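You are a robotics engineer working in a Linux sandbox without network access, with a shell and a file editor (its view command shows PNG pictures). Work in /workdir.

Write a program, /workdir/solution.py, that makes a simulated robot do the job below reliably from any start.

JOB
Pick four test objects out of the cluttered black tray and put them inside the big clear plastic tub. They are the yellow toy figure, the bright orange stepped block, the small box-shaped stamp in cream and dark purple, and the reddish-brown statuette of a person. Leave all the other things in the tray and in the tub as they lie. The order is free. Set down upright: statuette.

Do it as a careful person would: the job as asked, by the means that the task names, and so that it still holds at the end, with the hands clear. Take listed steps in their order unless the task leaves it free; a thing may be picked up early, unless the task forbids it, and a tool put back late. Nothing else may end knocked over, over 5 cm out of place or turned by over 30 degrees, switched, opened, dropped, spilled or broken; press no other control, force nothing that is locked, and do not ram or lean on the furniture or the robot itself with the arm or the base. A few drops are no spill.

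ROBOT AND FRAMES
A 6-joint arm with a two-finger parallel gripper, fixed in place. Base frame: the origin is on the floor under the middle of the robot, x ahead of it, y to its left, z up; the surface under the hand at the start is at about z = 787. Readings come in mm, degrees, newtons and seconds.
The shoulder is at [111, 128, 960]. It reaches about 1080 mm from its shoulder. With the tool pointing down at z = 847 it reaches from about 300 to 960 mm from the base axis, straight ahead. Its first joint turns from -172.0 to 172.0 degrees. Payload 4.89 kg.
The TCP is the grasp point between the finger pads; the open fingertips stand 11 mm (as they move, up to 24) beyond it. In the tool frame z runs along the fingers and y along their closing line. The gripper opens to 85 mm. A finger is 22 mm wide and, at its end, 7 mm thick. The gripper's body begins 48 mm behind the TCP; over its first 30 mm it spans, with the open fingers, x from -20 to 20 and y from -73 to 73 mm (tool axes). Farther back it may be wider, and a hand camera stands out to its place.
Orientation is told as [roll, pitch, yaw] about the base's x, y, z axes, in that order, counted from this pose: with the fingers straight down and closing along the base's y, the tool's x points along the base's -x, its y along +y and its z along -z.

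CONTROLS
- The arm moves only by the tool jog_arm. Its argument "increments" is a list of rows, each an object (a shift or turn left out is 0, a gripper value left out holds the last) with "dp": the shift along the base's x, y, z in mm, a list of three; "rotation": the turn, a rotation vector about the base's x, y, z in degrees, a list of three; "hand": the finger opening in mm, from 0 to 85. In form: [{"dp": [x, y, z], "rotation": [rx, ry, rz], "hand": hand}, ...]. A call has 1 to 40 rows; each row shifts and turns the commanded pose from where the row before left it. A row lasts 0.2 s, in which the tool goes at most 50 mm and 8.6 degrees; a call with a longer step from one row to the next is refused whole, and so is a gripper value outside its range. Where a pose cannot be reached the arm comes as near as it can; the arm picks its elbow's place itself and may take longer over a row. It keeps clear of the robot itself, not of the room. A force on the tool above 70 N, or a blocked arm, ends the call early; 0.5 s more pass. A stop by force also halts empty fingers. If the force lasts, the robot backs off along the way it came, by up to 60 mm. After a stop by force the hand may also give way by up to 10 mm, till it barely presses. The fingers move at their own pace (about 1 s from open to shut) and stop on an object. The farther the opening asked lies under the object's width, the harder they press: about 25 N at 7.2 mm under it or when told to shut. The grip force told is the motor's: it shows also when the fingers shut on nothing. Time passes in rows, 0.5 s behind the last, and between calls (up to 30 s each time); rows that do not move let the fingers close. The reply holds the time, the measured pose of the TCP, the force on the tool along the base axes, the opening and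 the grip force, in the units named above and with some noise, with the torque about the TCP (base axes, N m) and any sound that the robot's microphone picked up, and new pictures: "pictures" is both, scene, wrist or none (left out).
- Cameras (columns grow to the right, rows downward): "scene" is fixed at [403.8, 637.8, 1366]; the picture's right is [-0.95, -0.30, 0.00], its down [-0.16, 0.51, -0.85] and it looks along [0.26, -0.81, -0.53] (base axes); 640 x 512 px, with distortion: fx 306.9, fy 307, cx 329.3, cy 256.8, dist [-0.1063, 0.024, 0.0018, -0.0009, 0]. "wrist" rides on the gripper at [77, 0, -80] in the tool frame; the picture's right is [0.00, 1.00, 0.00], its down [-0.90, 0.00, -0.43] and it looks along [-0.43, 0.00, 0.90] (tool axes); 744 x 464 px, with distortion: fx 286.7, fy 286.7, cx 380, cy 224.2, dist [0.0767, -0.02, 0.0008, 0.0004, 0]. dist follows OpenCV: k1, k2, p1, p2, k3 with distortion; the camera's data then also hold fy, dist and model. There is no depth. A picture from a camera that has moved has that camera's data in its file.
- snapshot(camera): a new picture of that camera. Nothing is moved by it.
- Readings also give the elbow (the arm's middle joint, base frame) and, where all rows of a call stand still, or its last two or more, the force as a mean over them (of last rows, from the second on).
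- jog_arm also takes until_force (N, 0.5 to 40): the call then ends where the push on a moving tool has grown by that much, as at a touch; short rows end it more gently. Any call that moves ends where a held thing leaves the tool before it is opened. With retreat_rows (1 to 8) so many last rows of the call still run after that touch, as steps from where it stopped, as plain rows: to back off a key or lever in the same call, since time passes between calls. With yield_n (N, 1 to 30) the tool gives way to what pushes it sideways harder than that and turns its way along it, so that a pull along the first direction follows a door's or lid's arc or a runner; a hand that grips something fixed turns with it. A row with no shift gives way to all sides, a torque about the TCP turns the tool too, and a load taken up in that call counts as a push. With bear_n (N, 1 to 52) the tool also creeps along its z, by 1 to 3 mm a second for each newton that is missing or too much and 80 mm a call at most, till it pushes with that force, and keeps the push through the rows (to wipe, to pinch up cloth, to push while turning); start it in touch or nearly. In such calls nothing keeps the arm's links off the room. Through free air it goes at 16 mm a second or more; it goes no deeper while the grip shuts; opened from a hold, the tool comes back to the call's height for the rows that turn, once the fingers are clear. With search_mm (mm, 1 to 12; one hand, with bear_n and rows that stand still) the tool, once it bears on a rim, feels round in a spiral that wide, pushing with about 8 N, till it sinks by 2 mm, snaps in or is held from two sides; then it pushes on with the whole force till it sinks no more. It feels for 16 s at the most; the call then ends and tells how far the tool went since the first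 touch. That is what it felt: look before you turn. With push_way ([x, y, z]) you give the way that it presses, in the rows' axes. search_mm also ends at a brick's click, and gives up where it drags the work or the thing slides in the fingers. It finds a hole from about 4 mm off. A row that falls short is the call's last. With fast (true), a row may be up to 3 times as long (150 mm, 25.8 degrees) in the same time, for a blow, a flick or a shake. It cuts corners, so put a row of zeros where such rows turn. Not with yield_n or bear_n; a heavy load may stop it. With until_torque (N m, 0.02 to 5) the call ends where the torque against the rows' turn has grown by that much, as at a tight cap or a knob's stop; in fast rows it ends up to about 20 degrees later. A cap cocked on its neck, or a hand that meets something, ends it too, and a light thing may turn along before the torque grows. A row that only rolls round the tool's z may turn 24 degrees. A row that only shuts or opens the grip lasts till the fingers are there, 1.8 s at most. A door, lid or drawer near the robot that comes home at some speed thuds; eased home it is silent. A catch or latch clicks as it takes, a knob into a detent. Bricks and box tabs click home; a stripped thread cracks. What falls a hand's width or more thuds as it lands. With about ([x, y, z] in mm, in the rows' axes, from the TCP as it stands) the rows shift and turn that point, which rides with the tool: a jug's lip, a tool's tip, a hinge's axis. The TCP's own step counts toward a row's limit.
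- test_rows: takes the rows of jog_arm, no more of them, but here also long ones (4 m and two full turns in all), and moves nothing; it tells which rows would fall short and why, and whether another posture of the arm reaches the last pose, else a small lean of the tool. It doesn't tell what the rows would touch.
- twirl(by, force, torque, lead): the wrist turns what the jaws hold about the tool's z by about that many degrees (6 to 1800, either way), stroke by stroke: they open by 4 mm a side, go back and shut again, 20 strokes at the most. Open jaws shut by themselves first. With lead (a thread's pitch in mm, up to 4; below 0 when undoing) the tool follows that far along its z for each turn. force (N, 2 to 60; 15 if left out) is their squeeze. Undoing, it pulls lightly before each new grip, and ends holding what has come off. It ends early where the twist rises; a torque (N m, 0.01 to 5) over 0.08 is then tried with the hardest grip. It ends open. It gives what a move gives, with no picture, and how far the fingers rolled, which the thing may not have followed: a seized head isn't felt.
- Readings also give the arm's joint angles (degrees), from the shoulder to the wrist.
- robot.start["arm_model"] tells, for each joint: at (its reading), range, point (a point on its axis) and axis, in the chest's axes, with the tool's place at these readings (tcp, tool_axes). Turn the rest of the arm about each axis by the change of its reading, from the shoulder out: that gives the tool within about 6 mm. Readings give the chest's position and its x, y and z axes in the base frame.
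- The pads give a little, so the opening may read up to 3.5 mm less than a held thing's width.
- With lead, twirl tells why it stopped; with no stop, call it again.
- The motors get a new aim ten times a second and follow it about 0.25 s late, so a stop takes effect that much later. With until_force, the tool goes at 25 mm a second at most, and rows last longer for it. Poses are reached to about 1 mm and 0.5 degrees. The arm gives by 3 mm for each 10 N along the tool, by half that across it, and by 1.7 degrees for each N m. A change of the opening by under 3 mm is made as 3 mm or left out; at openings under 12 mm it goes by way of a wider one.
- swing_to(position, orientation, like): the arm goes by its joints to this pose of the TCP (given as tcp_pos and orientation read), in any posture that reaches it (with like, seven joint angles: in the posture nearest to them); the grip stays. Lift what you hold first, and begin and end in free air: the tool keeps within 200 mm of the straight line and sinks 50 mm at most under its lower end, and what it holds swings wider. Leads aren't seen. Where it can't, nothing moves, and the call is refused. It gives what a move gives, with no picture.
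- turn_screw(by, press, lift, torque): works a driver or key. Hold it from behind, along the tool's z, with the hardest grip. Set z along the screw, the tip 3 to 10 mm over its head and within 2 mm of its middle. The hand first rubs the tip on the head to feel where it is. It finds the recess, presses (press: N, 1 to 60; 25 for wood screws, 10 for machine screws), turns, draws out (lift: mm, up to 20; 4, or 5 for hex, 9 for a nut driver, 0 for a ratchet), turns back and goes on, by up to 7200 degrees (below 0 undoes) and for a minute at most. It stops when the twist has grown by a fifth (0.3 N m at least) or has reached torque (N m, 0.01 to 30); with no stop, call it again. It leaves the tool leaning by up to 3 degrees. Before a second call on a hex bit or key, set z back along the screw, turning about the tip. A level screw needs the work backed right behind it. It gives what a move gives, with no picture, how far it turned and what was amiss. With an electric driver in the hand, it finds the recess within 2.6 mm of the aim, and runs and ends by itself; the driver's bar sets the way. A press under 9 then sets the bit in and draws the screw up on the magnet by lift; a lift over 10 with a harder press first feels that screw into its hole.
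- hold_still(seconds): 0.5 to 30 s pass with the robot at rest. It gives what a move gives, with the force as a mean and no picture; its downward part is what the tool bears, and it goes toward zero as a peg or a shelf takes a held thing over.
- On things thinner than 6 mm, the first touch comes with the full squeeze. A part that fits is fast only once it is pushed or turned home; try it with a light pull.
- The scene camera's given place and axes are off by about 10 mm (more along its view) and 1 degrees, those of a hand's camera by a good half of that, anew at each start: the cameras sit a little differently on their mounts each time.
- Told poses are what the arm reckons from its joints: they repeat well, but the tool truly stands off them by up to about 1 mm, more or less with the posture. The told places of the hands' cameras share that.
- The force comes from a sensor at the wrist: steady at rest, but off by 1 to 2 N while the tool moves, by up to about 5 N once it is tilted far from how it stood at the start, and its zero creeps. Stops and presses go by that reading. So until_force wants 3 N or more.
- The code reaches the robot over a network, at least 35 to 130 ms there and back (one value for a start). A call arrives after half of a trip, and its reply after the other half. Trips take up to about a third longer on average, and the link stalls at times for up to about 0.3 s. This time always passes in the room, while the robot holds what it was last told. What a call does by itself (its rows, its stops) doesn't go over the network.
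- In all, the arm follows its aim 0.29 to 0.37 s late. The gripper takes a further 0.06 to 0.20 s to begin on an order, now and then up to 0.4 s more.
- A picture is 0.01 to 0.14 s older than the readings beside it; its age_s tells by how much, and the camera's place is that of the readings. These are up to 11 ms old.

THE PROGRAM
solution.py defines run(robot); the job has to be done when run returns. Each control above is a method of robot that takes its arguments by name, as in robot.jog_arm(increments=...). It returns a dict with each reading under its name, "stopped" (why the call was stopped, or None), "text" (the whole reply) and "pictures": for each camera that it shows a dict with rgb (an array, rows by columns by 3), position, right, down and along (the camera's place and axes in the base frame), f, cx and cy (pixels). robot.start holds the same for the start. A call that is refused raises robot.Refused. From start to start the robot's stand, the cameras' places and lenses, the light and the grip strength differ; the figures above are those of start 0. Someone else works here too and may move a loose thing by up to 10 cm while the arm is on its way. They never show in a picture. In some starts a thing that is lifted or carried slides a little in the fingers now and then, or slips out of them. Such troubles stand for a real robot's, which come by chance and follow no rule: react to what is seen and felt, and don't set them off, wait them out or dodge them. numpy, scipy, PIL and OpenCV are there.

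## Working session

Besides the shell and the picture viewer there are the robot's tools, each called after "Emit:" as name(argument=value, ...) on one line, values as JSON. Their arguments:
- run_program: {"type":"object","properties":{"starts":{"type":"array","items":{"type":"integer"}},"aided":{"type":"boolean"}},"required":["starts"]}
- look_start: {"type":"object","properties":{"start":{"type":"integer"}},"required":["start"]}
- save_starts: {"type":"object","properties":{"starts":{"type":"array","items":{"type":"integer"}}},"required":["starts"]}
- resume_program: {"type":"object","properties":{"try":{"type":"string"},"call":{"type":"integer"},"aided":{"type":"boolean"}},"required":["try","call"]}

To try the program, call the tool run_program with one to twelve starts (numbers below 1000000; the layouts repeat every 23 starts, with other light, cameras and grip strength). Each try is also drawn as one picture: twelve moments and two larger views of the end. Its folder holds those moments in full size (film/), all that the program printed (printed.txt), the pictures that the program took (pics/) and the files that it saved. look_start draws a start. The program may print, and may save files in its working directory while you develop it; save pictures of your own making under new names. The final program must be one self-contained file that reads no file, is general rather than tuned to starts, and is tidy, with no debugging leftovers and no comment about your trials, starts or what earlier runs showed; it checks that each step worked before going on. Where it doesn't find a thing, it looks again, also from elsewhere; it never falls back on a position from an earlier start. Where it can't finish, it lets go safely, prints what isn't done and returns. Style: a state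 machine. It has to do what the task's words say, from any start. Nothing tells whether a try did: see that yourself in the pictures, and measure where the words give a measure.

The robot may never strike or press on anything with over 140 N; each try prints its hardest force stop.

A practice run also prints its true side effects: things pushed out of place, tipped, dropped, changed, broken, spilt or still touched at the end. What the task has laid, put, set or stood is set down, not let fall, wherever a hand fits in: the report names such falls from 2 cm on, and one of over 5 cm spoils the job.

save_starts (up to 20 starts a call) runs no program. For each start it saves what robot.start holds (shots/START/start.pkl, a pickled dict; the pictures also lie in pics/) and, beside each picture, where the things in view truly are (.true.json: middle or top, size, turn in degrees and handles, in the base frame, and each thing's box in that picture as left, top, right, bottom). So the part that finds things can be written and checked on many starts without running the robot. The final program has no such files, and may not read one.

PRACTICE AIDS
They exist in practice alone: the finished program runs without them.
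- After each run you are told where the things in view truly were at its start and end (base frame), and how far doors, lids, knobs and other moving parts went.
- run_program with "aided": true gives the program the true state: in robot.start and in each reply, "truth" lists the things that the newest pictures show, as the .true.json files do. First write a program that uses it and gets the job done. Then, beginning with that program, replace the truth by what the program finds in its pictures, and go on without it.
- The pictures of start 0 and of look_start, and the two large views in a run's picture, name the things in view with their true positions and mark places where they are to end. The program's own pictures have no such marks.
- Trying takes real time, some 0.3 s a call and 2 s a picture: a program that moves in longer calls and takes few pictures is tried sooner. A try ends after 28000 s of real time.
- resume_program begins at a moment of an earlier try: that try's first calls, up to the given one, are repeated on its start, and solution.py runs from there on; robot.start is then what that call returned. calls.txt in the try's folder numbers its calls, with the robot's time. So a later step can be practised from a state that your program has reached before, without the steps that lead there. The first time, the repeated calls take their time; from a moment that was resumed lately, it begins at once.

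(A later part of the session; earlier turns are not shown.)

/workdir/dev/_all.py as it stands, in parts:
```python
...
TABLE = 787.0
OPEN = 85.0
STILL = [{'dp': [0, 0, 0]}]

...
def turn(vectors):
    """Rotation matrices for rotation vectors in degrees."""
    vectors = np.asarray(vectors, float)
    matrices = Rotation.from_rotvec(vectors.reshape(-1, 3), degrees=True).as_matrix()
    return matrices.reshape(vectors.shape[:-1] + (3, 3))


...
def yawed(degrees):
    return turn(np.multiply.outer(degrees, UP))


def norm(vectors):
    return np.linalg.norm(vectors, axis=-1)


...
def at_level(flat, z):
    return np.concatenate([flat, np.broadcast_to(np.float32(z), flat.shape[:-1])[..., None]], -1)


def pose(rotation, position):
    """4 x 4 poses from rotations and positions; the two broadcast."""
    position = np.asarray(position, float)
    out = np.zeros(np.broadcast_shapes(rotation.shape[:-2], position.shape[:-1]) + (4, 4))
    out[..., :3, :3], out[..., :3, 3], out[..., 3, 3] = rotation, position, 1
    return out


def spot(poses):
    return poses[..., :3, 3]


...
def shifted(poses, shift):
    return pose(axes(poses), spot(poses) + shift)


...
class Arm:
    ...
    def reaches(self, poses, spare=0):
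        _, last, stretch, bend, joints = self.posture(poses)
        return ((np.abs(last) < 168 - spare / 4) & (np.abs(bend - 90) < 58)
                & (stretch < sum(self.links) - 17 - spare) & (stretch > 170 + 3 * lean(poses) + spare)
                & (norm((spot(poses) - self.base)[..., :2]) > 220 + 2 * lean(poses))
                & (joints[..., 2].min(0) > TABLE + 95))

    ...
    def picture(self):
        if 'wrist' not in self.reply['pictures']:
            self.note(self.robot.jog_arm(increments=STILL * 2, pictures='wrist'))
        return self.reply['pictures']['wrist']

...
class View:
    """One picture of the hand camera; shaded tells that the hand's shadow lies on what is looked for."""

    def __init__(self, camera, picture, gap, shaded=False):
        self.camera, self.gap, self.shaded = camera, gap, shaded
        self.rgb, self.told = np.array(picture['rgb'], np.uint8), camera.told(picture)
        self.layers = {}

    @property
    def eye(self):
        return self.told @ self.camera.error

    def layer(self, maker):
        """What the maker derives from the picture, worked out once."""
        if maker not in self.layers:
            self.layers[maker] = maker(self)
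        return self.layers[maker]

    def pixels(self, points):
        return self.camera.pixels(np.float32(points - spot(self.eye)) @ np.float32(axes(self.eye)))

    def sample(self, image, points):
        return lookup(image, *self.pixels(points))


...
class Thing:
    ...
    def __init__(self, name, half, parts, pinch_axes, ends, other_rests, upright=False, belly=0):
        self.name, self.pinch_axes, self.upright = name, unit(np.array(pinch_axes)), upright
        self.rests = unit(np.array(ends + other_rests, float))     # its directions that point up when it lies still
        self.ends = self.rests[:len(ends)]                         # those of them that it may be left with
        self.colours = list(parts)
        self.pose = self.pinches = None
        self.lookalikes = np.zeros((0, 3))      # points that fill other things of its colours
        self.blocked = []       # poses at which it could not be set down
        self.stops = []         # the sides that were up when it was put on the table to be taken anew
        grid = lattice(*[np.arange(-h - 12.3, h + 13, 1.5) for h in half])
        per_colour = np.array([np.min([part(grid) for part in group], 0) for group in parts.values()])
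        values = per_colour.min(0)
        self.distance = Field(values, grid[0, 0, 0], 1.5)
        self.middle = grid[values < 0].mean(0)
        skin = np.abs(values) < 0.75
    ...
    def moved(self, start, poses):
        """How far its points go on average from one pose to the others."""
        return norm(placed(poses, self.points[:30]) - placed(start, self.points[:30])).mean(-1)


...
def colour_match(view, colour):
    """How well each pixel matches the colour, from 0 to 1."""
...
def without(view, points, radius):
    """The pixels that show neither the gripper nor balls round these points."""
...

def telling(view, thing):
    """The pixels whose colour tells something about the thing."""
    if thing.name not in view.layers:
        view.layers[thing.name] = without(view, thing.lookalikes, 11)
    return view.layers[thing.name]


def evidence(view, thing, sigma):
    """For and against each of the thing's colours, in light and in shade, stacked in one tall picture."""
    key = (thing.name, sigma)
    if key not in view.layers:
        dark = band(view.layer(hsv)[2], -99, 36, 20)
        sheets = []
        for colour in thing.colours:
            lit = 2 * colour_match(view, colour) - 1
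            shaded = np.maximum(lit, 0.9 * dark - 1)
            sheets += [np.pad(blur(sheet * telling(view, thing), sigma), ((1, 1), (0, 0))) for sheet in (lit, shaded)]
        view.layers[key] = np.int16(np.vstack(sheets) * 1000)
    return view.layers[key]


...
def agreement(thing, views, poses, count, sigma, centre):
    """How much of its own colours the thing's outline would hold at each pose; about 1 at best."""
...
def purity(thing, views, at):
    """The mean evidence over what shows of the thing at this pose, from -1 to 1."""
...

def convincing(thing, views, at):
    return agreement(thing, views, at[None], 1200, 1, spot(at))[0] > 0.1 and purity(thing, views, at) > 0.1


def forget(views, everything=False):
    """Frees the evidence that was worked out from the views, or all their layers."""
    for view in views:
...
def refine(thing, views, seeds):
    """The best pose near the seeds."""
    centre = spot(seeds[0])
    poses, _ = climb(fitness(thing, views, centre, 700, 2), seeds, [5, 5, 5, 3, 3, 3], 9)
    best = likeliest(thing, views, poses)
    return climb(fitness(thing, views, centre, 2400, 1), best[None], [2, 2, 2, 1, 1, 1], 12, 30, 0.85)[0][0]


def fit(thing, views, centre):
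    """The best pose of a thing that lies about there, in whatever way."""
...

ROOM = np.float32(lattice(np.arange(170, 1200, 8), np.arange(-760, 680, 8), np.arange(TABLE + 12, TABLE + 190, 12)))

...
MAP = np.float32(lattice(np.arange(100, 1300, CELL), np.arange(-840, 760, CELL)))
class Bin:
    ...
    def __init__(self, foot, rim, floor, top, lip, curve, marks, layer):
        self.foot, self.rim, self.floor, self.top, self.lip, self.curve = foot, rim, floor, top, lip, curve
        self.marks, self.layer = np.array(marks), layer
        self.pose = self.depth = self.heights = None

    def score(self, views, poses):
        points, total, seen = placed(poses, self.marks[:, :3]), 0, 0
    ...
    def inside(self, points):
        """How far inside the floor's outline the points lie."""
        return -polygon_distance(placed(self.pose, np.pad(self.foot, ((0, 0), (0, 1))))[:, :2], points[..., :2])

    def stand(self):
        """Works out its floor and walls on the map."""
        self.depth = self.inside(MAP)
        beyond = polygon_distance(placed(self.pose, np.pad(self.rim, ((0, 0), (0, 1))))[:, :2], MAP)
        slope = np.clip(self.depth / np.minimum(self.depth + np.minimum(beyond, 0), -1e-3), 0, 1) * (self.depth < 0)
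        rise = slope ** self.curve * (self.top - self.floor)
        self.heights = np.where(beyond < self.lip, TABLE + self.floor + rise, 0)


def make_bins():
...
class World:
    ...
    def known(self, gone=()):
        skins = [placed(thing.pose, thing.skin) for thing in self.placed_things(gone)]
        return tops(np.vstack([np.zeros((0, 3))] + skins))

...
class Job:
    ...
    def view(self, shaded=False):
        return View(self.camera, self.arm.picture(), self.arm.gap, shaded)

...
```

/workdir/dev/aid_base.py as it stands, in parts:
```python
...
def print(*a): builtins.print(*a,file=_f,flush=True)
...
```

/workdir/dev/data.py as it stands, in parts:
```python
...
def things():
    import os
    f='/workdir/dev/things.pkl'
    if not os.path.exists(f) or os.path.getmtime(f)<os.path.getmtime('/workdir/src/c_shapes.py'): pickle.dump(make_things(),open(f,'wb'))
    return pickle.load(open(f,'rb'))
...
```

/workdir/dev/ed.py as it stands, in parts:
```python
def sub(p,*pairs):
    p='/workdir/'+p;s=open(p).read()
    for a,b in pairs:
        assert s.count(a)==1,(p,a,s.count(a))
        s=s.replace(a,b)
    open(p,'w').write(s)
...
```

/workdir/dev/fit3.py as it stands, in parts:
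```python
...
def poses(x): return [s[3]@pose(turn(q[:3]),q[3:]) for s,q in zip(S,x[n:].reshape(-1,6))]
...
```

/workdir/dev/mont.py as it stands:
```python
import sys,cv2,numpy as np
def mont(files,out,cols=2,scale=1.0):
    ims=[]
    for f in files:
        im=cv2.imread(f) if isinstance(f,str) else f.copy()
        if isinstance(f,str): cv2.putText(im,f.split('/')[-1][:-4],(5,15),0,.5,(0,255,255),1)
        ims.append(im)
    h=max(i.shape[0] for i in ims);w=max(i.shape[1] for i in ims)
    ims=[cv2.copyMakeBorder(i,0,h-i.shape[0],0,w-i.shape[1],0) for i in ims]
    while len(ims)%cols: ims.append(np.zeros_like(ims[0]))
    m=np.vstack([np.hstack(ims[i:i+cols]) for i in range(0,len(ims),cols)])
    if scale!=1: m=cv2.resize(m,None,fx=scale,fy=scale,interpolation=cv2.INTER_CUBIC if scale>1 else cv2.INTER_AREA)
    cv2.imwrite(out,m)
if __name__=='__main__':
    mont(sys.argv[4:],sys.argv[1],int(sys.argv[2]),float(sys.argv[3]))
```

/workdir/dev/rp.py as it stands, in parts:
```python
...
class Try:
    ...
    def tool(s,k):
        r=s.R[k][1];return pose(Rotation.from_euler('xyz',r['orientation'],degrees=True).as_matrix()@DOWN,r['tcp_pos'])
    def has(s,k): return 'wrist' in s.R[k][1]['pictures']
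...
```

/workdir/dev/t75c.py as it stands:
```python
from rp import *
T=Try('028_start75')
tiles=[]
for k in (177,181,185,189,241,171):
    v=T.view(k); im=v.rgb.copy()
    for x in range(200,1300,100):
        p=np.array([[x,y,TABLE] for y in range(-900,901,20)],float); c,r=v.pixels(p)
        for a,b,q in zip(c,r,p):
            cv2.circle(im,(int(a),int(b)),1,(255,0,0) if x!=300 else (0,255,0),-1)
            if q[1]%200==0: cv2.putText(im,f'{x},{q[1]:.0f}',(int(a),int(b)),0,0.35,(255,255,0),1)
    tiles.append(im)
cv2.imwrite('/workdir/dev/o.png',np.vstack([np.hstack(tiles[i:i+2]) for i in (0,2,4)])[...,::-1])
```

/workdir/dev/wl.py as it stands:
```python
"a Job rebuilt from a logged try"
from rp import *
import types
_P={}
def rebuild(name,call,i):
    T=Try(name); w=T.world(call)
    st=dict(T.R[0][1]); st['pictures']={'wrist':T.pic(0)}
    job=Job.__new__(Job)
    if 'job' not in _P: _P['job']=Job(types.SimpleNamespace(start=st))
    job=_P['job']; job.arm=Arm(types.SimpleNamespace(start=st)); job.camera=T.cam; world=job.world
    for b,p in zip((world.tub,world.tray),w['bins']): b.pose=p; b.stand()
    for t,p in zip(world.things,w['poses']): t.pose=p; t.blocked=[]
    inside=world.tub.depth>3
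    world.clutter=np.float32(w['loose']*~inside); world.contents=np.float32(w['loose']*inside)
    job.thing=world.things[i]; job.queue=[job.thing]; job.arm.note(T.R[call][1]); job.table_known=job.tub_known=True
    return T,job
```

View /workdir/dev/o.png

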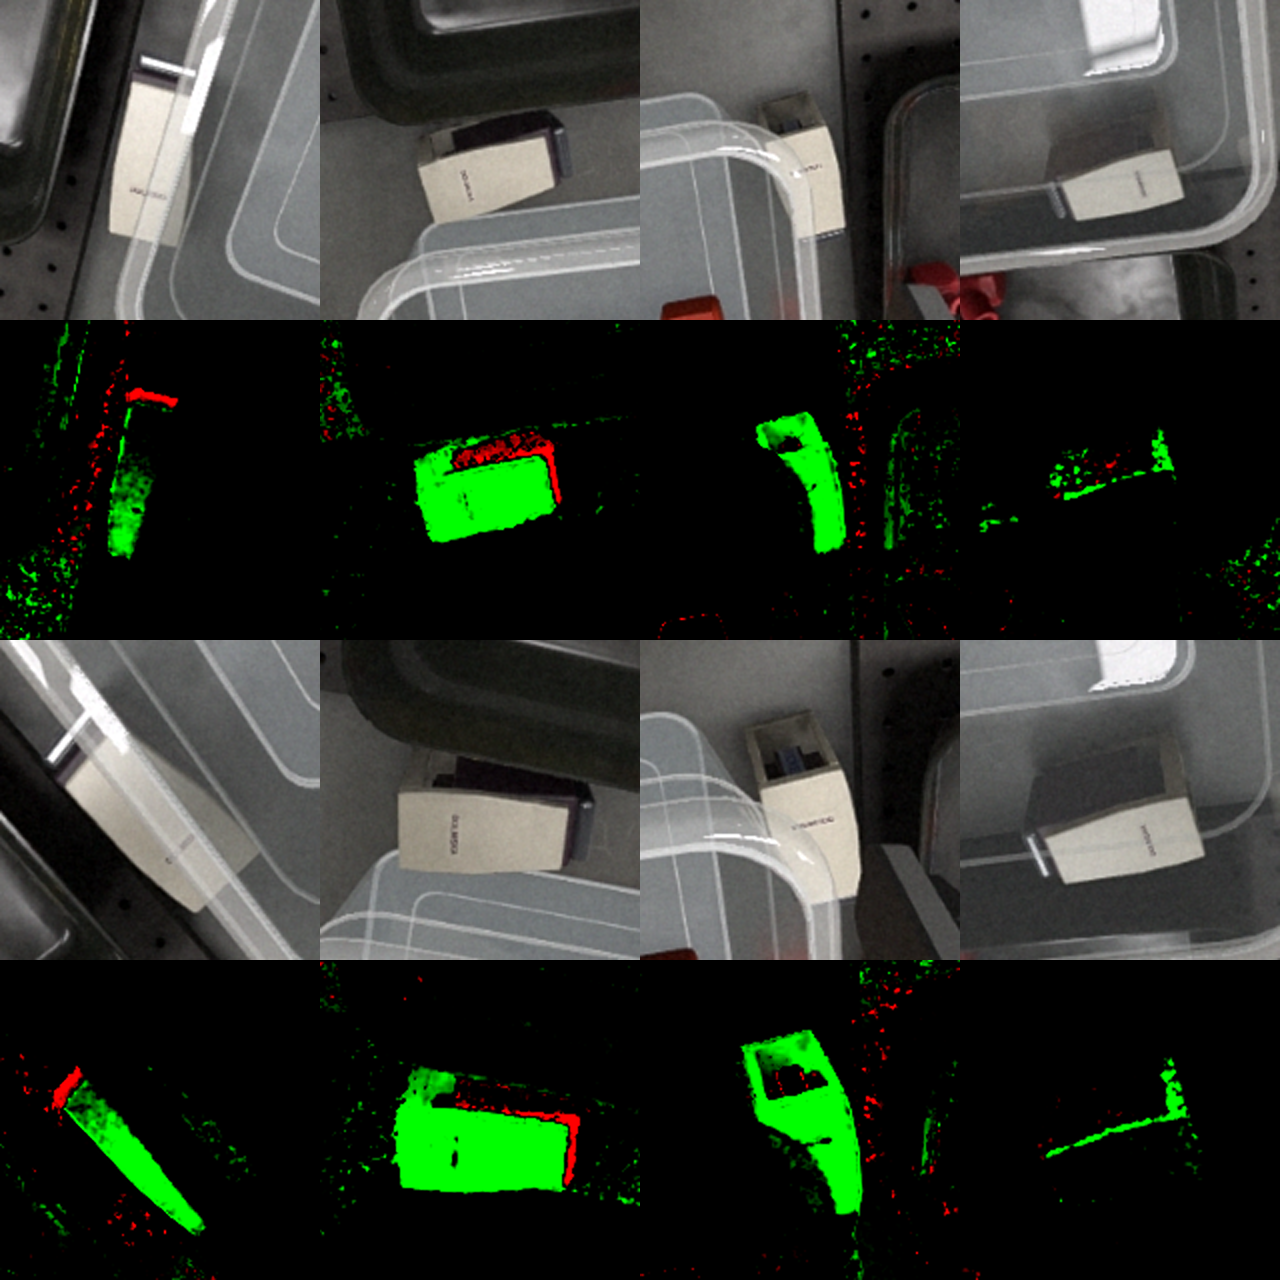

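```bash
cd /workdir/dev; sed -i 's/for k in (177,181,185,189,241,171):/for k in [next(j for j in range(k,400) if T.has(j)) for k in (177,181,185,189,241,171)]:/' t75c.py; python t75c.py
```

```text
(no output)
```

View /workdir/dev/o.png

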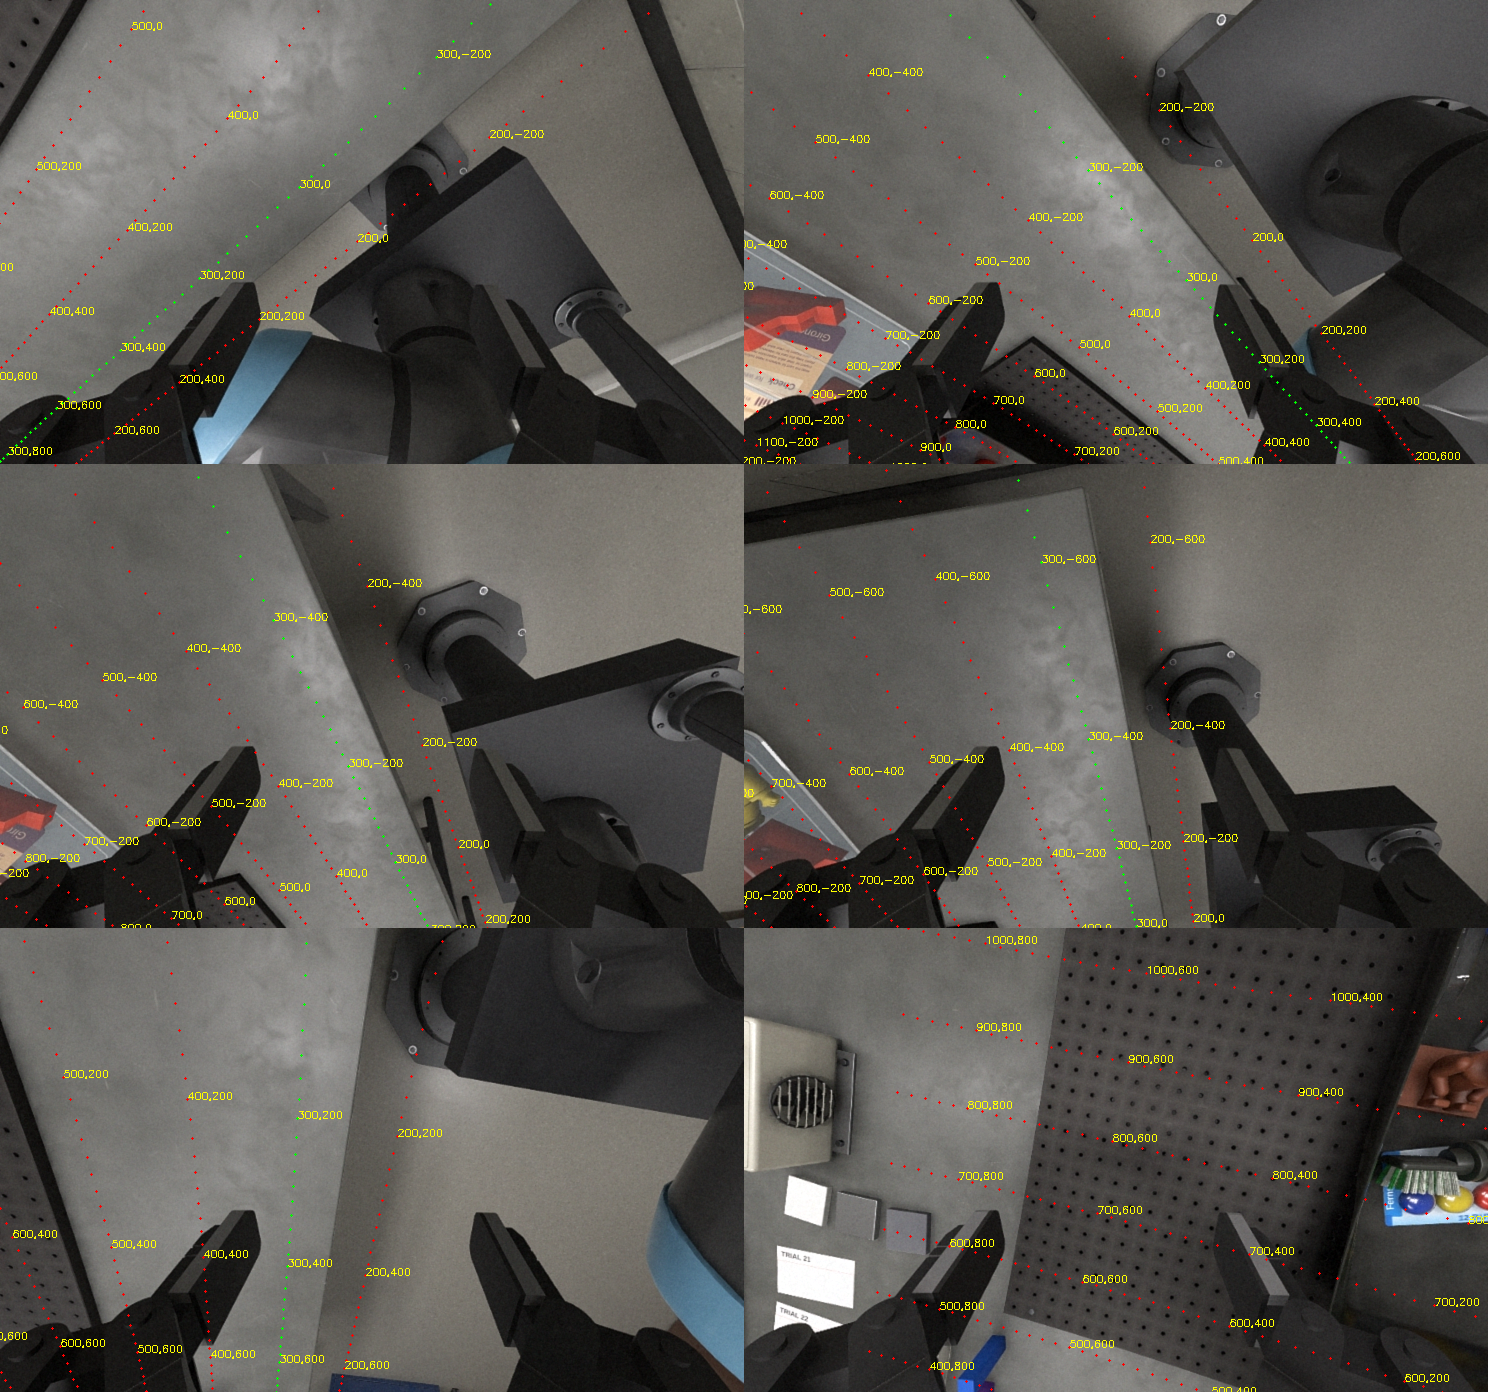

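```bash
cd /workdir; cat dev/ed.py build.sh; cp -r src dev/src_before_veil; cat > dev/e75.py <<'E'
from ed import *
sub('b_camera','''    """One picture of the hand camera; shaded tells that the hand's shadow lies on what is looked for."""

    def __init__(self, camera, picture, gap, shaded=False):
        self.camera, self.gap, self.shaded = camera, gap, shaded
''','''    """One picture of the hand camera. Shaded tells that the hand's shadow lies on what is looked for; veil holds
    points on clear walls that may stand in front of it."""

    def __init__(self, camera, picture, gap, shaded=False, veil=NOWHERE):
        self.camera, self.gap, self.shaded, self.veil = camera, gap, shaded, veil
''')
sub('a_base','''STILL = [{''','''NOWHERE = np.zeros((0, 3))
STILL = [{''')
sub('c_shapes','''self.lookalikes = np.zeros((0, 3))      # points''','''self.lookalikes = NOWHERE       # points''')
sub('e_world','''np.vstack([np.zeros((0, 3))] + skins)''','''np.vstack([NOWHERE] + skins)''')
sub('e_world','''        self.pose = self.depth = self.heights = None
''','''        self.pose = self.depth = self.heights = None
        self.walls = NOWHERE
''')
sub('e_world','''TABLE + self.floor + rise, 0)
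''','''TABLE + self.floor + rise, 0)
        self.walls = at_level(MAP, self.heights)[self.heights > TABLE + 45][::5]
''')
sub('d_find','''def telling(view, thing):''','''def unveiled(view):
    return without(view, view.veil, 5)


def telling(view, thing):''')
sub('d_find','''    """For and against each of the thing's colours, in light and in shade, stacked in one tall picture."""''',
'''    """For and against each of the thing's colours, in light and in shade, stacked in one tall picture.
    Shade and clear walls take colour away, so its lack counts for less there."""''')
sub('d_find','''            lit = 2 * colour_match(view, colour) - 1
''','''            lit = np.maximum(2 * colour_match(view, colour) - 1, -0.3 - 0.7 * view.layer(unveiled))
''')
sub('d_find','''def convincing(thing, views, at):
    return agreement(thing, views, at[None], 1200, 1, spot(at))[0] > 0.1 and purity(thing, views, at) > 0.1
''','''def convincing(thing, views, at):
    """Whether the thing's colours fill its outline at this pose, and do so better than round about it."""
    beside = shifted(at, 1.5 * thing.radius * yawed(np.arange(0, 360, 45))[:, 0])
    own, *others = agreement(thing, views, np.vstack([at[None], beside]), 1200, 1, spot(at))
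    return own > max(0.1, np.median(others) + 0.25) and purity(thing, views, at) > 0.1
''')
sub('d_find','np.arange(170, 1200, 8)','np.arange(226, 1200, 8)')
sub('g_job','''self.arm.gap, shaded)''','''self.arm.gap, shaded, NOWHERE if shaded else self.tub.walls)''')
sub('a_base','''                & (joints[..., 2].min(0) > TABLE + 95))''','''                & (poses[..., 0, 3] > self.base[0] + 180) & (joints[..., 2].min(0) > TABLE + 95))''')
E
cd dev; python e75.py; cd ..; ./build.sh; grep -n "def \|^import\|^from" dev/data.py | head -30
```

```text
def sub(p,*pairs):
    p='/workdir/'+p;s=open(p).read()
    for a,b in pairs:
        assert s.count(a)==1,(p,a,s.count(a))
        s=s.replace(a,b)
    open(p,'w').write(s)
def cut(p,a,b,new):
    "replace from marker a up to marker b"
    p='/workdir/'+p;s=open(p).read();assert s.count(a)==1,(a,s.count(a))
    i=s.index(a);j=len(s) if b is None else s.index(b,i)
    open(p,'w').write(s[:i]+new+s[j:])
#!/bin/sh
cd /workdir
cat src/[a-z]_*.py > solution.py
[ "$1" = dev ] && sed "s/^_INJECT = None/_INJECT = ${2:-None}/; s/^_ONLY = None/_ONLY = ${3:-None}/" dev/wrap.py >> solution.py
python -c "import ast;ast.parse(open('solution.py').read())" && wc -l solution.py
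1938 solution.py
1:import sys,pickle;sys.path.insert(0,'/workdir/src')
2:import numpy as np,cv2
4:from mont import mont
6:def load(n,run='007'):
10:import glob,types
11:def module(*extra):
17:def views(n,cal=True):
28:def vec(T): return np.r_[turn_vector(axes(T)),spot(T)]
30:def things():
35:def true_pose(T,k):
39:def render(v,th,P):
47:def crop(v,im,c,r=70,s=2):
51:def bgr(v,g=.7): return np.uint8(255*(v.rgb[...,::-1]/255.)**g)
52:def drawn(v,th,P,im=None):
55:def evim(v,th):
59:def hm(H,flat,lo=787,hi=920,s=4):
68:def region(x0,x1,y0,y1): return MAP[int((x0-200)/2):int((x1-200)/2),int((y0+800)/2):int((y1+800)/2)]Traceback (most recent call last):
  File "/workdir/dev/e75.py", line 2, in <module>
    sub('b_camera','''    """One picture of the hand camera; shaded tells that the hand's shadow lies on what is looked for."""
    ~~~^^^^^^^^^^^^^^^^^^^^^^^^^^^^^^^^^^^^^^^^^^^^^^^^^^^^^^^^^^^^^^^^^^^^^^^^^^^^^^^^^^^^^^^^^^^^^^^^^^^^^^^^^^^^^^^^^^^^^^^^
    
    
    ...<6 lines>...
            self.camera, self.gap, self.shaded, self.veil = camera, gap, shaded, veil
            ^^^^^^^^^^^^^^^^^^^^^^^^^^^^^^^^^^^^^^^^^^^^^^^^^^^^^^^^^^^^^^^^^^^^^^^^^
    ''')
    ^^^^
  File "/workdir/dev/ed.py", line 2, in sub
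    p='/workdir/'+p;s=open(p).read()
                      ~~~~^^^
FileNotFoundError: [Errno 2] No such file or directory: '/workdir/b_camera'
```

```bash
cd /workdir/dev; sed -i '1s/.*/import ed\ndef sub(p,a,b): ed.sub(f"src\/{p}.py",(a,b))/' e75.py; python e75.py; cd ..; ./build.sh; sed -n 1,45p dev/data.py; grep -n "located\|def _\|def locate" -A3 dev/wrap.py | head -80; nproc; free -g
```

```text
1950 solution.py
import sys,pickle;sys.path.insert(0,'/workdir/src')
import numpy as np,cv2
np.set_printoptions(precision=2,suppress=True,linewidth=170)
from mont import mont
STARTS=[0,1,3,4,7,9,13,15,17,19,21]
def load(n,run='007'):
    L,st=pickle.load(open(f'/workdir/runs/{run}_start{n}/log.pkl','rb'))
    for e in L: e['pic']['rgb']=cv2.imdecode(e['pic']['rgb'],1)
    return L,st
import glob,types
def module(*extra):
    src=''.join(open(f).read() for f in sorted(glob.glob('/workdir/src/[a-z]_*.py')))
    open('/workdir/dev/_all.py','w').write(src)
    import importlib,_all;return importlib.reload(_all)
S=module();globals().update({k:v for k,v in vars(S).items() if not k.startswith('__')})
SHIFT={n:np.array([50,0,0] if n in(0,3,6,9,23) else [0,-50,0] if n in (1,4,7,10,12,24) else [0,0,0.]) for n in range(30)}
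def views(n,cal=True):
    import os
    L,st=load(n);cam=Camera(L[0]['pic'],L[0]['at']);V=[]
    for e in L:
        v=View(cam,e['pic'],e['gap']);v.tag=e['tag'];v.at=e['at'];V.append(v)
    f=f'/workdir/dev/cal{n}.npy'
    if cal:
        if not os.path.exists(f): cam.calibrate(V[:19]);np.save(f,cam.error)
        cam.error=np.load(f)
    if hasattr(cam,'whiten'): cam.whiten(V[:7])
    return V,L[-1]['T'],st
def vec(T): return np.r_[turn_vector(axes(T)),spot(T)]
NAMES=['printed step block','toy figure','self-inking stamp','printed statuette']
def things():
    import os
    f='/workdir/dev/things.pkl'
    if not os.path.exists(f) or os.path.getmtime(f)<os.path.getmtime('/workdir/src/c_shapes.py'): pickle.dump(make_things(),open(f,'wb'))
    return pickle.load(open(f,'rb'))
def true_pose(T,k):
    t=T[NAMES[k]];R=yawed(t['yaw']+(90 if k!=2 else -90))
    if k==2:R=R@turn([0,2,0])
    return pose(R,np.array(t['centre'])+[(2,0,2),(0,0,0),(2,-1,2),(2,0,2)][k])
def render(v,th,P):
    "label image by painter's algorithm"
    X=placed(P,th.skin);u,w=v.pixels(X);d=norm(X-spot(v.eye));o=np.argsort(-d)
    from scipy.spatial import cKDTree
    lab=th.labels[cKDTree(th.points).query(th.skin)[1]]
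    im=np.zeros(v.rgb.shape[:2],np.uint8)
    for i in o: cv2.circle(im,(int(u[i]*8),int(w[i]*8)),int(8*287*.95/d[i]),int(lab[i])+1,-1,8,3)
12:def _log(*a): builtins.print(*a, file=_S['log'], flush=True)
13:def _vec(T): return np.r_[spot(T), turn_vector(axes(T))].round(1)
14:def _true(th):
15-    t = _S['truth'].get(_NAMES[th.name.split()[0]])
16-    return t and (t['centre'], t['yaw'], t['tilt'])
17-class _Robot:
18:    def __init__(s, r):
19-        s.r, s.start, s.Refused = r, r.start, r.Refused
20-        if 'wrist' not in s.start['pictures']: s.start = dict(r.start, **r.jog_arm(increments=STILL * 2, pictures='wrist'))
21-        s.keep(s.start, None)
--
38:def _state(name):
39-    f = getattr(Job, name)
40-    def g(self):
41-        a = self.arm; _S['job'], _S['state'] = self, name
--
64:def _locate(self, thing, *a):
65:    ok = _loc(self, thing, *a); _log('     located', ok, thing.name[-9:], thing.pose is not None and _vec(thing.pose), 'true', _true(thing)); return ok
66-Job.locate = _locate
67-_side = Planner.sidestep
68:def _sidestep(self, *a):
69-    s = _side(self, *a); _log('     sidestep', s); return s
70-Planner.sidestep = _sidestep
71-_gaps, _unhand = release_gaps, Job.unhand
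--
74:def _unhand2(self):
75-    global overlap
76-    ov = overlap
77-    def overlap(t, v):
2
               total        used        free      shared  buff/cache   available
Mem:               3           0           3           0           0           3
Swap:              0           0           0
```

```bash
cd /workdir/dev; cat > t75d.py <<'E'
from wl import *
import sys
KEY={'block':0,'igure':1,'stamp':2,'uette':3}
def events(T):
    st=None
    for l in T.log:
        m=re.match(r'(\w+) +(.*?) ?call (\d+) t ',l)
        if m: st=(m.group(1),m.group(2)[-5:],int(m.group(3)));first=True;continue
        m=re.match(r' +located (\w+) (.*?) (\[.*?\]|False) true (.*)',l)
        if m and st and st[0] in('inspect','verify','recover') and first:
            first=False
            yield st,m.group(1)=='True',m.group(3),m.group(4)
for name in sys.argv[1:]:
    T=Try(name)
    for (state,key,call),ok,p,tr in events(T):
        if tr=='None' : continue
        c=np.array(eval(tr)[0])
        try: _,job=rebuild(name,call,KEY[key])
        except Exception as e: continue
        th=job.thing
        if 'lookalikes' in T.w: th.lookalikes=T.w['lookalikes'][KEY[key]]
        if job.tub.inside(c)<-120: continue
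        ks=[k for k in range(call+1,call+9) if k<len(T.R) and T.has(k)][:4]
        if not ok and norm(spot(T.tool(ks[0]))[:2]-c[:2])>250: continue
        out=[]
        for veil in (NOWHERE,job.tub.walls):
            V=[T.view(k) for k in ks]
            for v in V: v.veil=veil
            if ok:
                q=np.array([float(x) for x in p.strip('[]').split()]); at=refine(th,V,pose(turn(q[3:]),q[:3])[None])
            else: at=fit(th,V,c)
            beside=shifted(at,1.5*th.radius*yawed(np.arange(0,360,45))[:,0])
            own,*o=agreement(th,V,np.vstack([at[None],beside]),1200,1,spot(at))
            out.append((at,f'err {np.round(spot(at)-c)} own {own:.2f} med {np.median(o):.2f} pur {purity(th,V,at):.2f} {convincing(th,V,at)}'))
        print(name[4:],state[:3],key,call,ok,f'in {job.tub.inside(c):.0f}','|',out[0][1],'|',out[1][1],f'mv {th.moved(out[0][0],out[1][0]):.1f}',flush=True)
E
grep -n "pickle.dump" -B2 -A4 wrap.py | head -40; (timeout 550 python t75d.py 028_start75 028_start72 028_start70 > o1.txt 2>&1 &  timeout 550 python t75d.py 028_start71 028_start73 028_start74 028_start76 026_start70 > o2.txt 2>&1; wait); cat o1.txt o2.txt | sed 's/\. *\]/]/g; s/\.  */ /g; s/\[ */[/g; s/start//'
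```

```text
50-                 'room', self.floor.room(b.thing, b.pose[None], 900), clearance(self.floor.space, (b.pose @ g_.hold)[None], hand(g_.width + RELEASE)))
51-            if name == 'aim': _log('     held', _vec(a.at @ inverse(g_.hold)), 'true', _true(b.thing))
52:        if name == 'plan': pickle.dump(dict(firm=np.int16(self.world.firm()), loose=np.int16(self.world.loose()), poses=[t.pose for t in self.world.things], bins=[self.tub.pose, self.tray.pose], error=self.camera.error, balance=self.camera.balance), open(f"w{len(_S['replies']) - 1}.pkl", 'wb'))
53-        if name == 'survey':
54-            _log('     bins', _vec(self.tub.pose), _vec(self.tray.pose), 'cam', _vec(self.camera.error))
55-            for t in self.world.things: _log('     rough', t.name[-9:], t.pose is not None and _vec(t.pose), _true(t))
56-        return n
--
91-    except Exception:
92-        _log(traceback.format_exc()); print('EXC', traceback.format_exc()[-300:])
93:    pickle.dump(_S['replies'], open('replies.pkl', 'wb'))
94-    print(' '.join(e for e in _S['events'] if e))
75 ver block 31 True in 51 | err [-0 0 2] own 0.50 med -0.64 pur 0.59 True | err [-1 0 2] own 0.57 med -0.54 pur 0.68 True mv 0.2
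75 ver igure 71 True in 55 | err [0 1 1] own 0.79 med -0.98 pur 0.65 True | err [0 1 0] own 0.90 med -0.72 pur 0.73 True mv 0.8
75 rec stamp 132 False in -45 | err [1 1 -2] own -0.13 med -0.61 pur -0.19 False | err [0 -0 1] own 0.08 med -0.43 pur 0.12 False mv 48.2
75 ins stamp 137 False in -45 | err [1 3 0] own -0.11 med -0.60 pur -0.15 False | err [1 1 1] own 0.10 med -0.45 pur 0.14 True mv 2.3
75 ins stamp 147 False in -45 | err [1 0 -0] own 0.01 med -0.61 pur 0.02 False | err [1 -0 0] own 0.17 med -0.46 pur 0.23 True mv 1.0
75 ins stamp 151 False in -45 | err [1 2 0] own -0.11 med -0.57 pur -0.15 False | err [1 0 0] own 0.10 med -0.45 pur 0.13 False mv 48.3
75 ins stamp 155 False in -45 | err [-39 40 59] own -0.01 med -0.02 pur -0.13 False | err [30 52 54] own -0.01 med -0.01 pur -0.12 False mv 68.6
75 ins stamp 174 True in -45 | err [-516 -187 44] own 0.13 med -0.07 pur 0.22 False | err [-516 -187 44] own 0.13 med -0.07 pur 0.22 False mv 0.0
75 ins stamp 181 True in -45 | err [-530 -374 42] own 0.13 med -0.15 pur 0.24 True | err [-530 -374 42] own 0.13 med -0.15 pur 0.24 True mv 0.0
75 ins stamp 195 False in -45 | err [0 1 0] own 0.05 med -0.61 pur 0.07 False | err [0 0 1] own 0.19 med -0.46 pur 0.27 True mv 1.0
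75 ins stamp 199 False in -45 | err [-5 18 13] own -0.10 med -0.35 pur -0.20 False | err [1 1 1] own 0.06 med -0.47 pur 0.08 False mv 53.0
75 ins stamp 203 False in -45 | err [1 -0 1] own -0.08 med -0.56 pur -0.11 False | err [1 -0 3] own 0.12 med -0.42 pur 0.17 True mv 2.3
75 ins stamp 232 False in -45 | err [1 0 0] own 0.03 med -0.59 pur 0.04 False | err [1 -0 1] own 0.18 med -0.47 pur 0.25 True mv 0.7
75 ins stamp 236 False in -45 | err [0 2 0] own 0.03 med -0.56 pur 0.05 False | err [0 1 1] own 0.20 med -0.47 pur 0.28 True mv 48.3
75 ins stamp 240 True in -45 | err [-539 331 29] own 0.11 med -0.27 pur 0.16 True | err [-539 331 29] own 0.11 med -0.27 pur 0.16 True mv 0.0
75 ins stamp 253 True in -45 | err [-508 319 165] own 0.20 med -0.06 pur 0.34 True | err [-508 319 165] own 0.20 med -0.06 pur 0.34 True mv 0.0
75 ins stamp 257 True in -45 | err [-505 307 164] own 0.15 med -0.06 pur 0.27 False | err [-505 307 164] own 0.15 med -0.06 pur 0.27 False mv 0.0
75 ins stamp 266 True in -45 | err [-503 306 164] own 0.17 med -0.07 pur 0.29 False | err [-503 306 164] own 0.17 med -0.07 pur 0.29 False mv 0.0
75 ins stamp 275 True in -45 | err [-515 300 169] own 0.19 med -0.09 pur 0.34 True | err [-515 300 169] own 0.19 med -0.09 pur 0.34 True mv 0.0
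72 rec block 27 True in 39 | err [2 -2 4] own 0.73 med -1.02 pur 0.60 True | err [2 -2 4] own 0.84 med -0.78 pur 0.69 True mv 0.8
72 ins block 32 True in 39 | err [2 -1 4] own 0.67 med -0.94 pur 0.55 True | err [2 -1 4] own 0.79 med -0.70 pur 0.65 True mv 0.4
72 ins block 51 True in 39 | err [2 -1 3] own 0.72 med -0.98 pur 0.59 True | err [2 -1 3] own 0.85 med -0.74 pur 0.70 True mv 0.3
72 ins block 60 True in 39 | err [1 -0 3] own 0.63 med -0.96 pur 0.51 True | err [2 -0 3] own 0.78 med -0.70 pur 0.64 True mv 0.2
72 ins block 69 True in 39 | err [2 -1 3] own 0.73 med -0.93 pur 0.60 True | err [2 -1 3] own 0.85 med -0.70 pur 0.70 True mv 0.5
72 ins block 78 True in 39 | err [2 -1 4] own 0.71 med -0.98 pur 0.59 True | err [2 -1 4] own 0.84 med -0.74 pur 0.69 True mv 0.2
72 ins block 87 True in 39 | err [2 -1 3] own 0.63 med -0.96 pur 0.52 True | err [2 -1 3] own 0.78 med -0.70 pur 0.64 True mv 0.4
72 ins block 96 True in 39 | err [2 -1 4] own 0.72 med -0.93 pur 0.59 True | err [2 -1 4] own 0.84 med -0.71 pur 0.69 True mv 0.4
72 ver block 115 True in 53 | err [1 0 3] own 0.95 med -0.98 pur 0.78 True | err [1 -0 2] own 1.01 med -0.84 pur 0.83 True mv 0.3
72 ver igure 140 True in 53 | err [2 1 2] own 0.85 med -0.94 pur 0.69 True | err [2 1 1] own 0.93 med -0.70 pur 0.76 True mv 0.4
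72 ver stamp 163 True in 47 | err [0 -1 2] own 0.29 med -0.65 pur 0.37 True | err [0 -0 2] own 0.37 med -0.50 pur 0.46 True mv 2.1
72 ins uette 246 True in -116 | err [2 -0 2] own 0.68 med -0.64 pur 0.86 True | err [2 -0 2] own 0.68 med -0.64 pur 0.86 True mv 0.0
72 ver uette 267 True in 30 | err [1 1 1] own 0.36 med -0.66 pur 0.46 True | err [1 1 1] own 0.44 med -0.56 pur 0.55 True mv 0.5
70 ver block 32 True in 55 | err [-0 0 2] own 0.62 med -0.67 pur 0.75 True | err [-0 0 2] own 0.64 med -0.54 pur 0.79 True mv 0.4
70 ver igure 56 True in 65 | err [-2 0 0] own 1.09 med -0.90 pur 0.90 True | err [-2 0 0] own 1.09 med -0.80 pur 0.90 True mv 0.0
70 ver stamp 80 True in 48 | err [-0 1 2] own 0.36 med -0.70 pur 0.46 True | err [-1 0 2] own 0.41 med -0.56 pur 0.52 True mv 0.5
70 ver uette 124 True in 50 | err [0 0 2] own 0.54 med -0.62 pur 0.69 True | err [0 0 1] own 0.57 med -0.59 pur 0.72 True mv 0.4
71 ver block 51 True in 59 | err [-1 1 1] own 0.66 med -0.62 pur 0.84 True | err [-1 0 1] own 0.67 med -0.56 pur 0.85 True mv 0.5
71 ver igure 75 True in 52 | err [-1 1 -0] own 0.99 med -0.97 pur 0.81 True | err [-1 1 -1] own 1.03 med -0.71 pur 0.84 True mv 0.4
71 rec stamp 103 True in -92 | err [-1 -0 3] own 0.49 med -0.72 pur 0.61 True | err [-1 -0 3] own 0.52 med -0.64 pur 0.64 True mv 0.5
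71 ins stamp 108 True in -92 | err [-1 -0 2] own 0.57 med -0.66 pur 0.69 True | err [-1 -0 2] own 0.57 med -0.66 pur 0.69 True mv 0.0
71 ver stamp 135 True in 94 | err [-2 0 1] own 0.55 med -0.69 pur 0.68 True | err [-2 0 1] own 0.55 med -0.68 pur 0.68 True mv 0.0
71 ver uette 161 True in 41 | err [-1 0 0] own 0.41 med -0.67 pur 0.51 True | err [-1 0 0] own 0.48 med -0.57 pur 0.61 True mv 0.2
73 rec block 27 True in 71 | err [2 -0 1] own 0.68 med -0.86 pur 0.72 True | err [2 -0 1] own 0.72 med -0.65 pur 0.77 True mv 0.4
73 ins block 32 True in 71 | err [2 -0 2] own 0.76 med -0.81 pur 0.77 True | err [2 -0 1] own 0.79 med -0.71 pur 0.81 True mv 0.6
73 ver block 99 True in 57 | err [1 -0 3] own 1.08 med -0.98 pur 0.89 True | err [1 -1 2] own 1.08 med -0.77 pur 0.90 True mv 0.3
73 ins igure 153 True in -92 | err [0 0 1] own 1.14 med -0.93 pur 0.94 True | err [0 0 1] own 1.14 med -0.93 pur 0.94 True mv 0.0
73 ver igure 173 True in 63 | err [1 1 1] own 1.04 med -0.92 pur 0.88 True | err [1 1 1] own 1.04 med -0.85 pur 0.88 True mv 0.2
73 ver stamp 197 True in 39 | err [2 1 3] own 0.29 med -0.67 pur 0.35 True | err [2 1 3] own 0.36 med -0.58 pur 0.44 True mv 0.3
73 ver uette 221 True in 42 | err [1 -1 2] own 0.31 med -0.65 pur 0.40 True | err [1 -0 1] own 0.43 med -0.48 pur 0.55 True mv 0.7
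74 ver block 67 True in 43 | err [-0 -0 3] own 0.63 med -1.02 pur 0.52 True | err [-0 -1 2] own 0.78 med -0.75 pur 0.65 True mv 1.1
74 rec igure 93 True in -78 | err [-2 -0 0] own 1.11 med -0.97 pur 0.89 True | err [-2 -0 0] own 1.13 med -0.92 pur 0.90 True mv 0.3
74 ins igure 98 True in -78 | err [-2 0 0] own 1.11 med -0.95 pur 0.91 True | err [-2 0 0] own 1.13 med -0.93 pur 0.92 True mv 0.1
74 ver igure 126 True in 64 | err [-1 1 0] own 1.11 med -0.93 pur 0.90 True | err [-1 1 0] own 1.11 med -0.83 pur 0.90 True mv 0.0
74 ver stamp 149 True in 47 | err [-1 1 2] own 0.42 med -0.69 pur 0.53 True | err [-1 1 2] own 0.46 med -0.63 pur 0.58 True mv 0.3
74 ins uette 195 True in -118 | err [-0 -0 3] own 0.72 med -0.68 pur 0.83 True | err [-0 -0 3] own 0.72 med -0.68 pur 0.83 True mv 0.0
74 ins uette 215 True in -118 | err [0 0 1] own 0.70 med -0.67 pur 0.88 True | err [0 0 1] own 0.70 med -0.67 pur 0.88 True mv 0.0
74 ver uette 235 True in 45 | err [-0 0 1] own 0.36 med -0.67 pur 0.45 True | err [-0 1 1] own 0.45 med -0.56 pur 0.57 True mv 0.1
76 rec block 28 True in 30 | err [2 -1 2] own 0.60 med -0.66 pur 0.69 True | err [1 0 2] own 0.66 med -0.47 pur 0.77 True mv 1.5
76 ins block 33 True in 30 | err [1 -0 3] own 0.59 med -0.69 pur 0.69 True | err [1 0 3] own 0.65 med -0.47 pur 0.75 True mv 0.7
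76 ins block 63 True in -120 | err [0 -1 2] own 0.69 med -0.61 pur 0.85 True | err [0 -1 2] own 0.69 med -0.61 pur 0.85 True mv 0.0
76 ver block 82 True in 63 | err [-0 -0 1] own 0.63 med -0.62 pur 0.82 True | err [-0 -0 1] own 0.63 med -0.56 pur 0.82 True mv 0.4
76 ver igure 106 True in 57 | err [2 0 1] own 0.89 med -0.97 pur 0.73 True | err [2 0 1] own 0.96 med -0.69 pur 0.79 True mv 0.2
76 ver stamp 129 True in 42 | err [2 -0 2] own 0.32 med -0.67 pur 0.39 True | err [1 -0 2] own 0.39 med -0.59 pur 0.47 True mv 0.6
76 ver uette 153 True in 45 | err [1 -0 1] own 0.35 med -0.64 pur 0.44 True | err [1 -0 0] own 0.46 med -0.48 pur 0.59 True mv 1.2
70 ins block 28 False in -34 | err [1 3 2] own 0.07 med -0.46 pur 0.09 False | err [1 2 4] own 0.24 med -0.43 pur 0.32 True mv 2.6
70 ins block 38 True in -34 | err [0 2 3] own 0.32 med -0.65 pur 0.41 True | err [0 2 3] own 0.45 med -0.48 pur 0.56 True mv 0.4
70 ins block 49 True in -34 | err [1 3 3] own 0.26 med -0.61 pur 0.31 True | err [0 2 3] own 0.41 med -0.45 pur 0.49 True mv 1.9
70 ver igure 79 True in 57 | err [1 2 2] own 0.88 med -0.92 pur 0.72 True | err [0 2 2] own 0.96 med -0.71 pur 0.78 True mv 0.5
70 ver stamp 102 True in 59 | err [-1 -1 2] own 0.38 med -0.68 pur 0.48 True | err [-1 -0 2] own 0.40 med -0.62 pur 0.50 True mv 1.2
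70 ver uette 128 True in 76 | err [0 -0 2] own 0.59 med -0.61 pur 0.75 True | err [0 -0 2] own 0.59 med -0.58 pur 0.75 True mv 0.0
70 ins block 133 True in -34 | err [1 2 3] own 0.37 med -0.66 pur 0.48 True | err [0 1 2] own 0.48 med -0.45 pur 0.60 True mv 2.1
70 ins block 138 True in -34 | err [0 2 3] own 0.30 med -0.60 pur 0.38 True | err [0 2 3] own 0.43 med -0.47 pur 0.54 True mv 0.7
70 ins block 149 True in -34 | err [1 3 2] own 0.27 med -0.61 pur 0.32 True | err [0 2 4] own 0.41 med -0.44 pur 0.49 True mv 3.0
```

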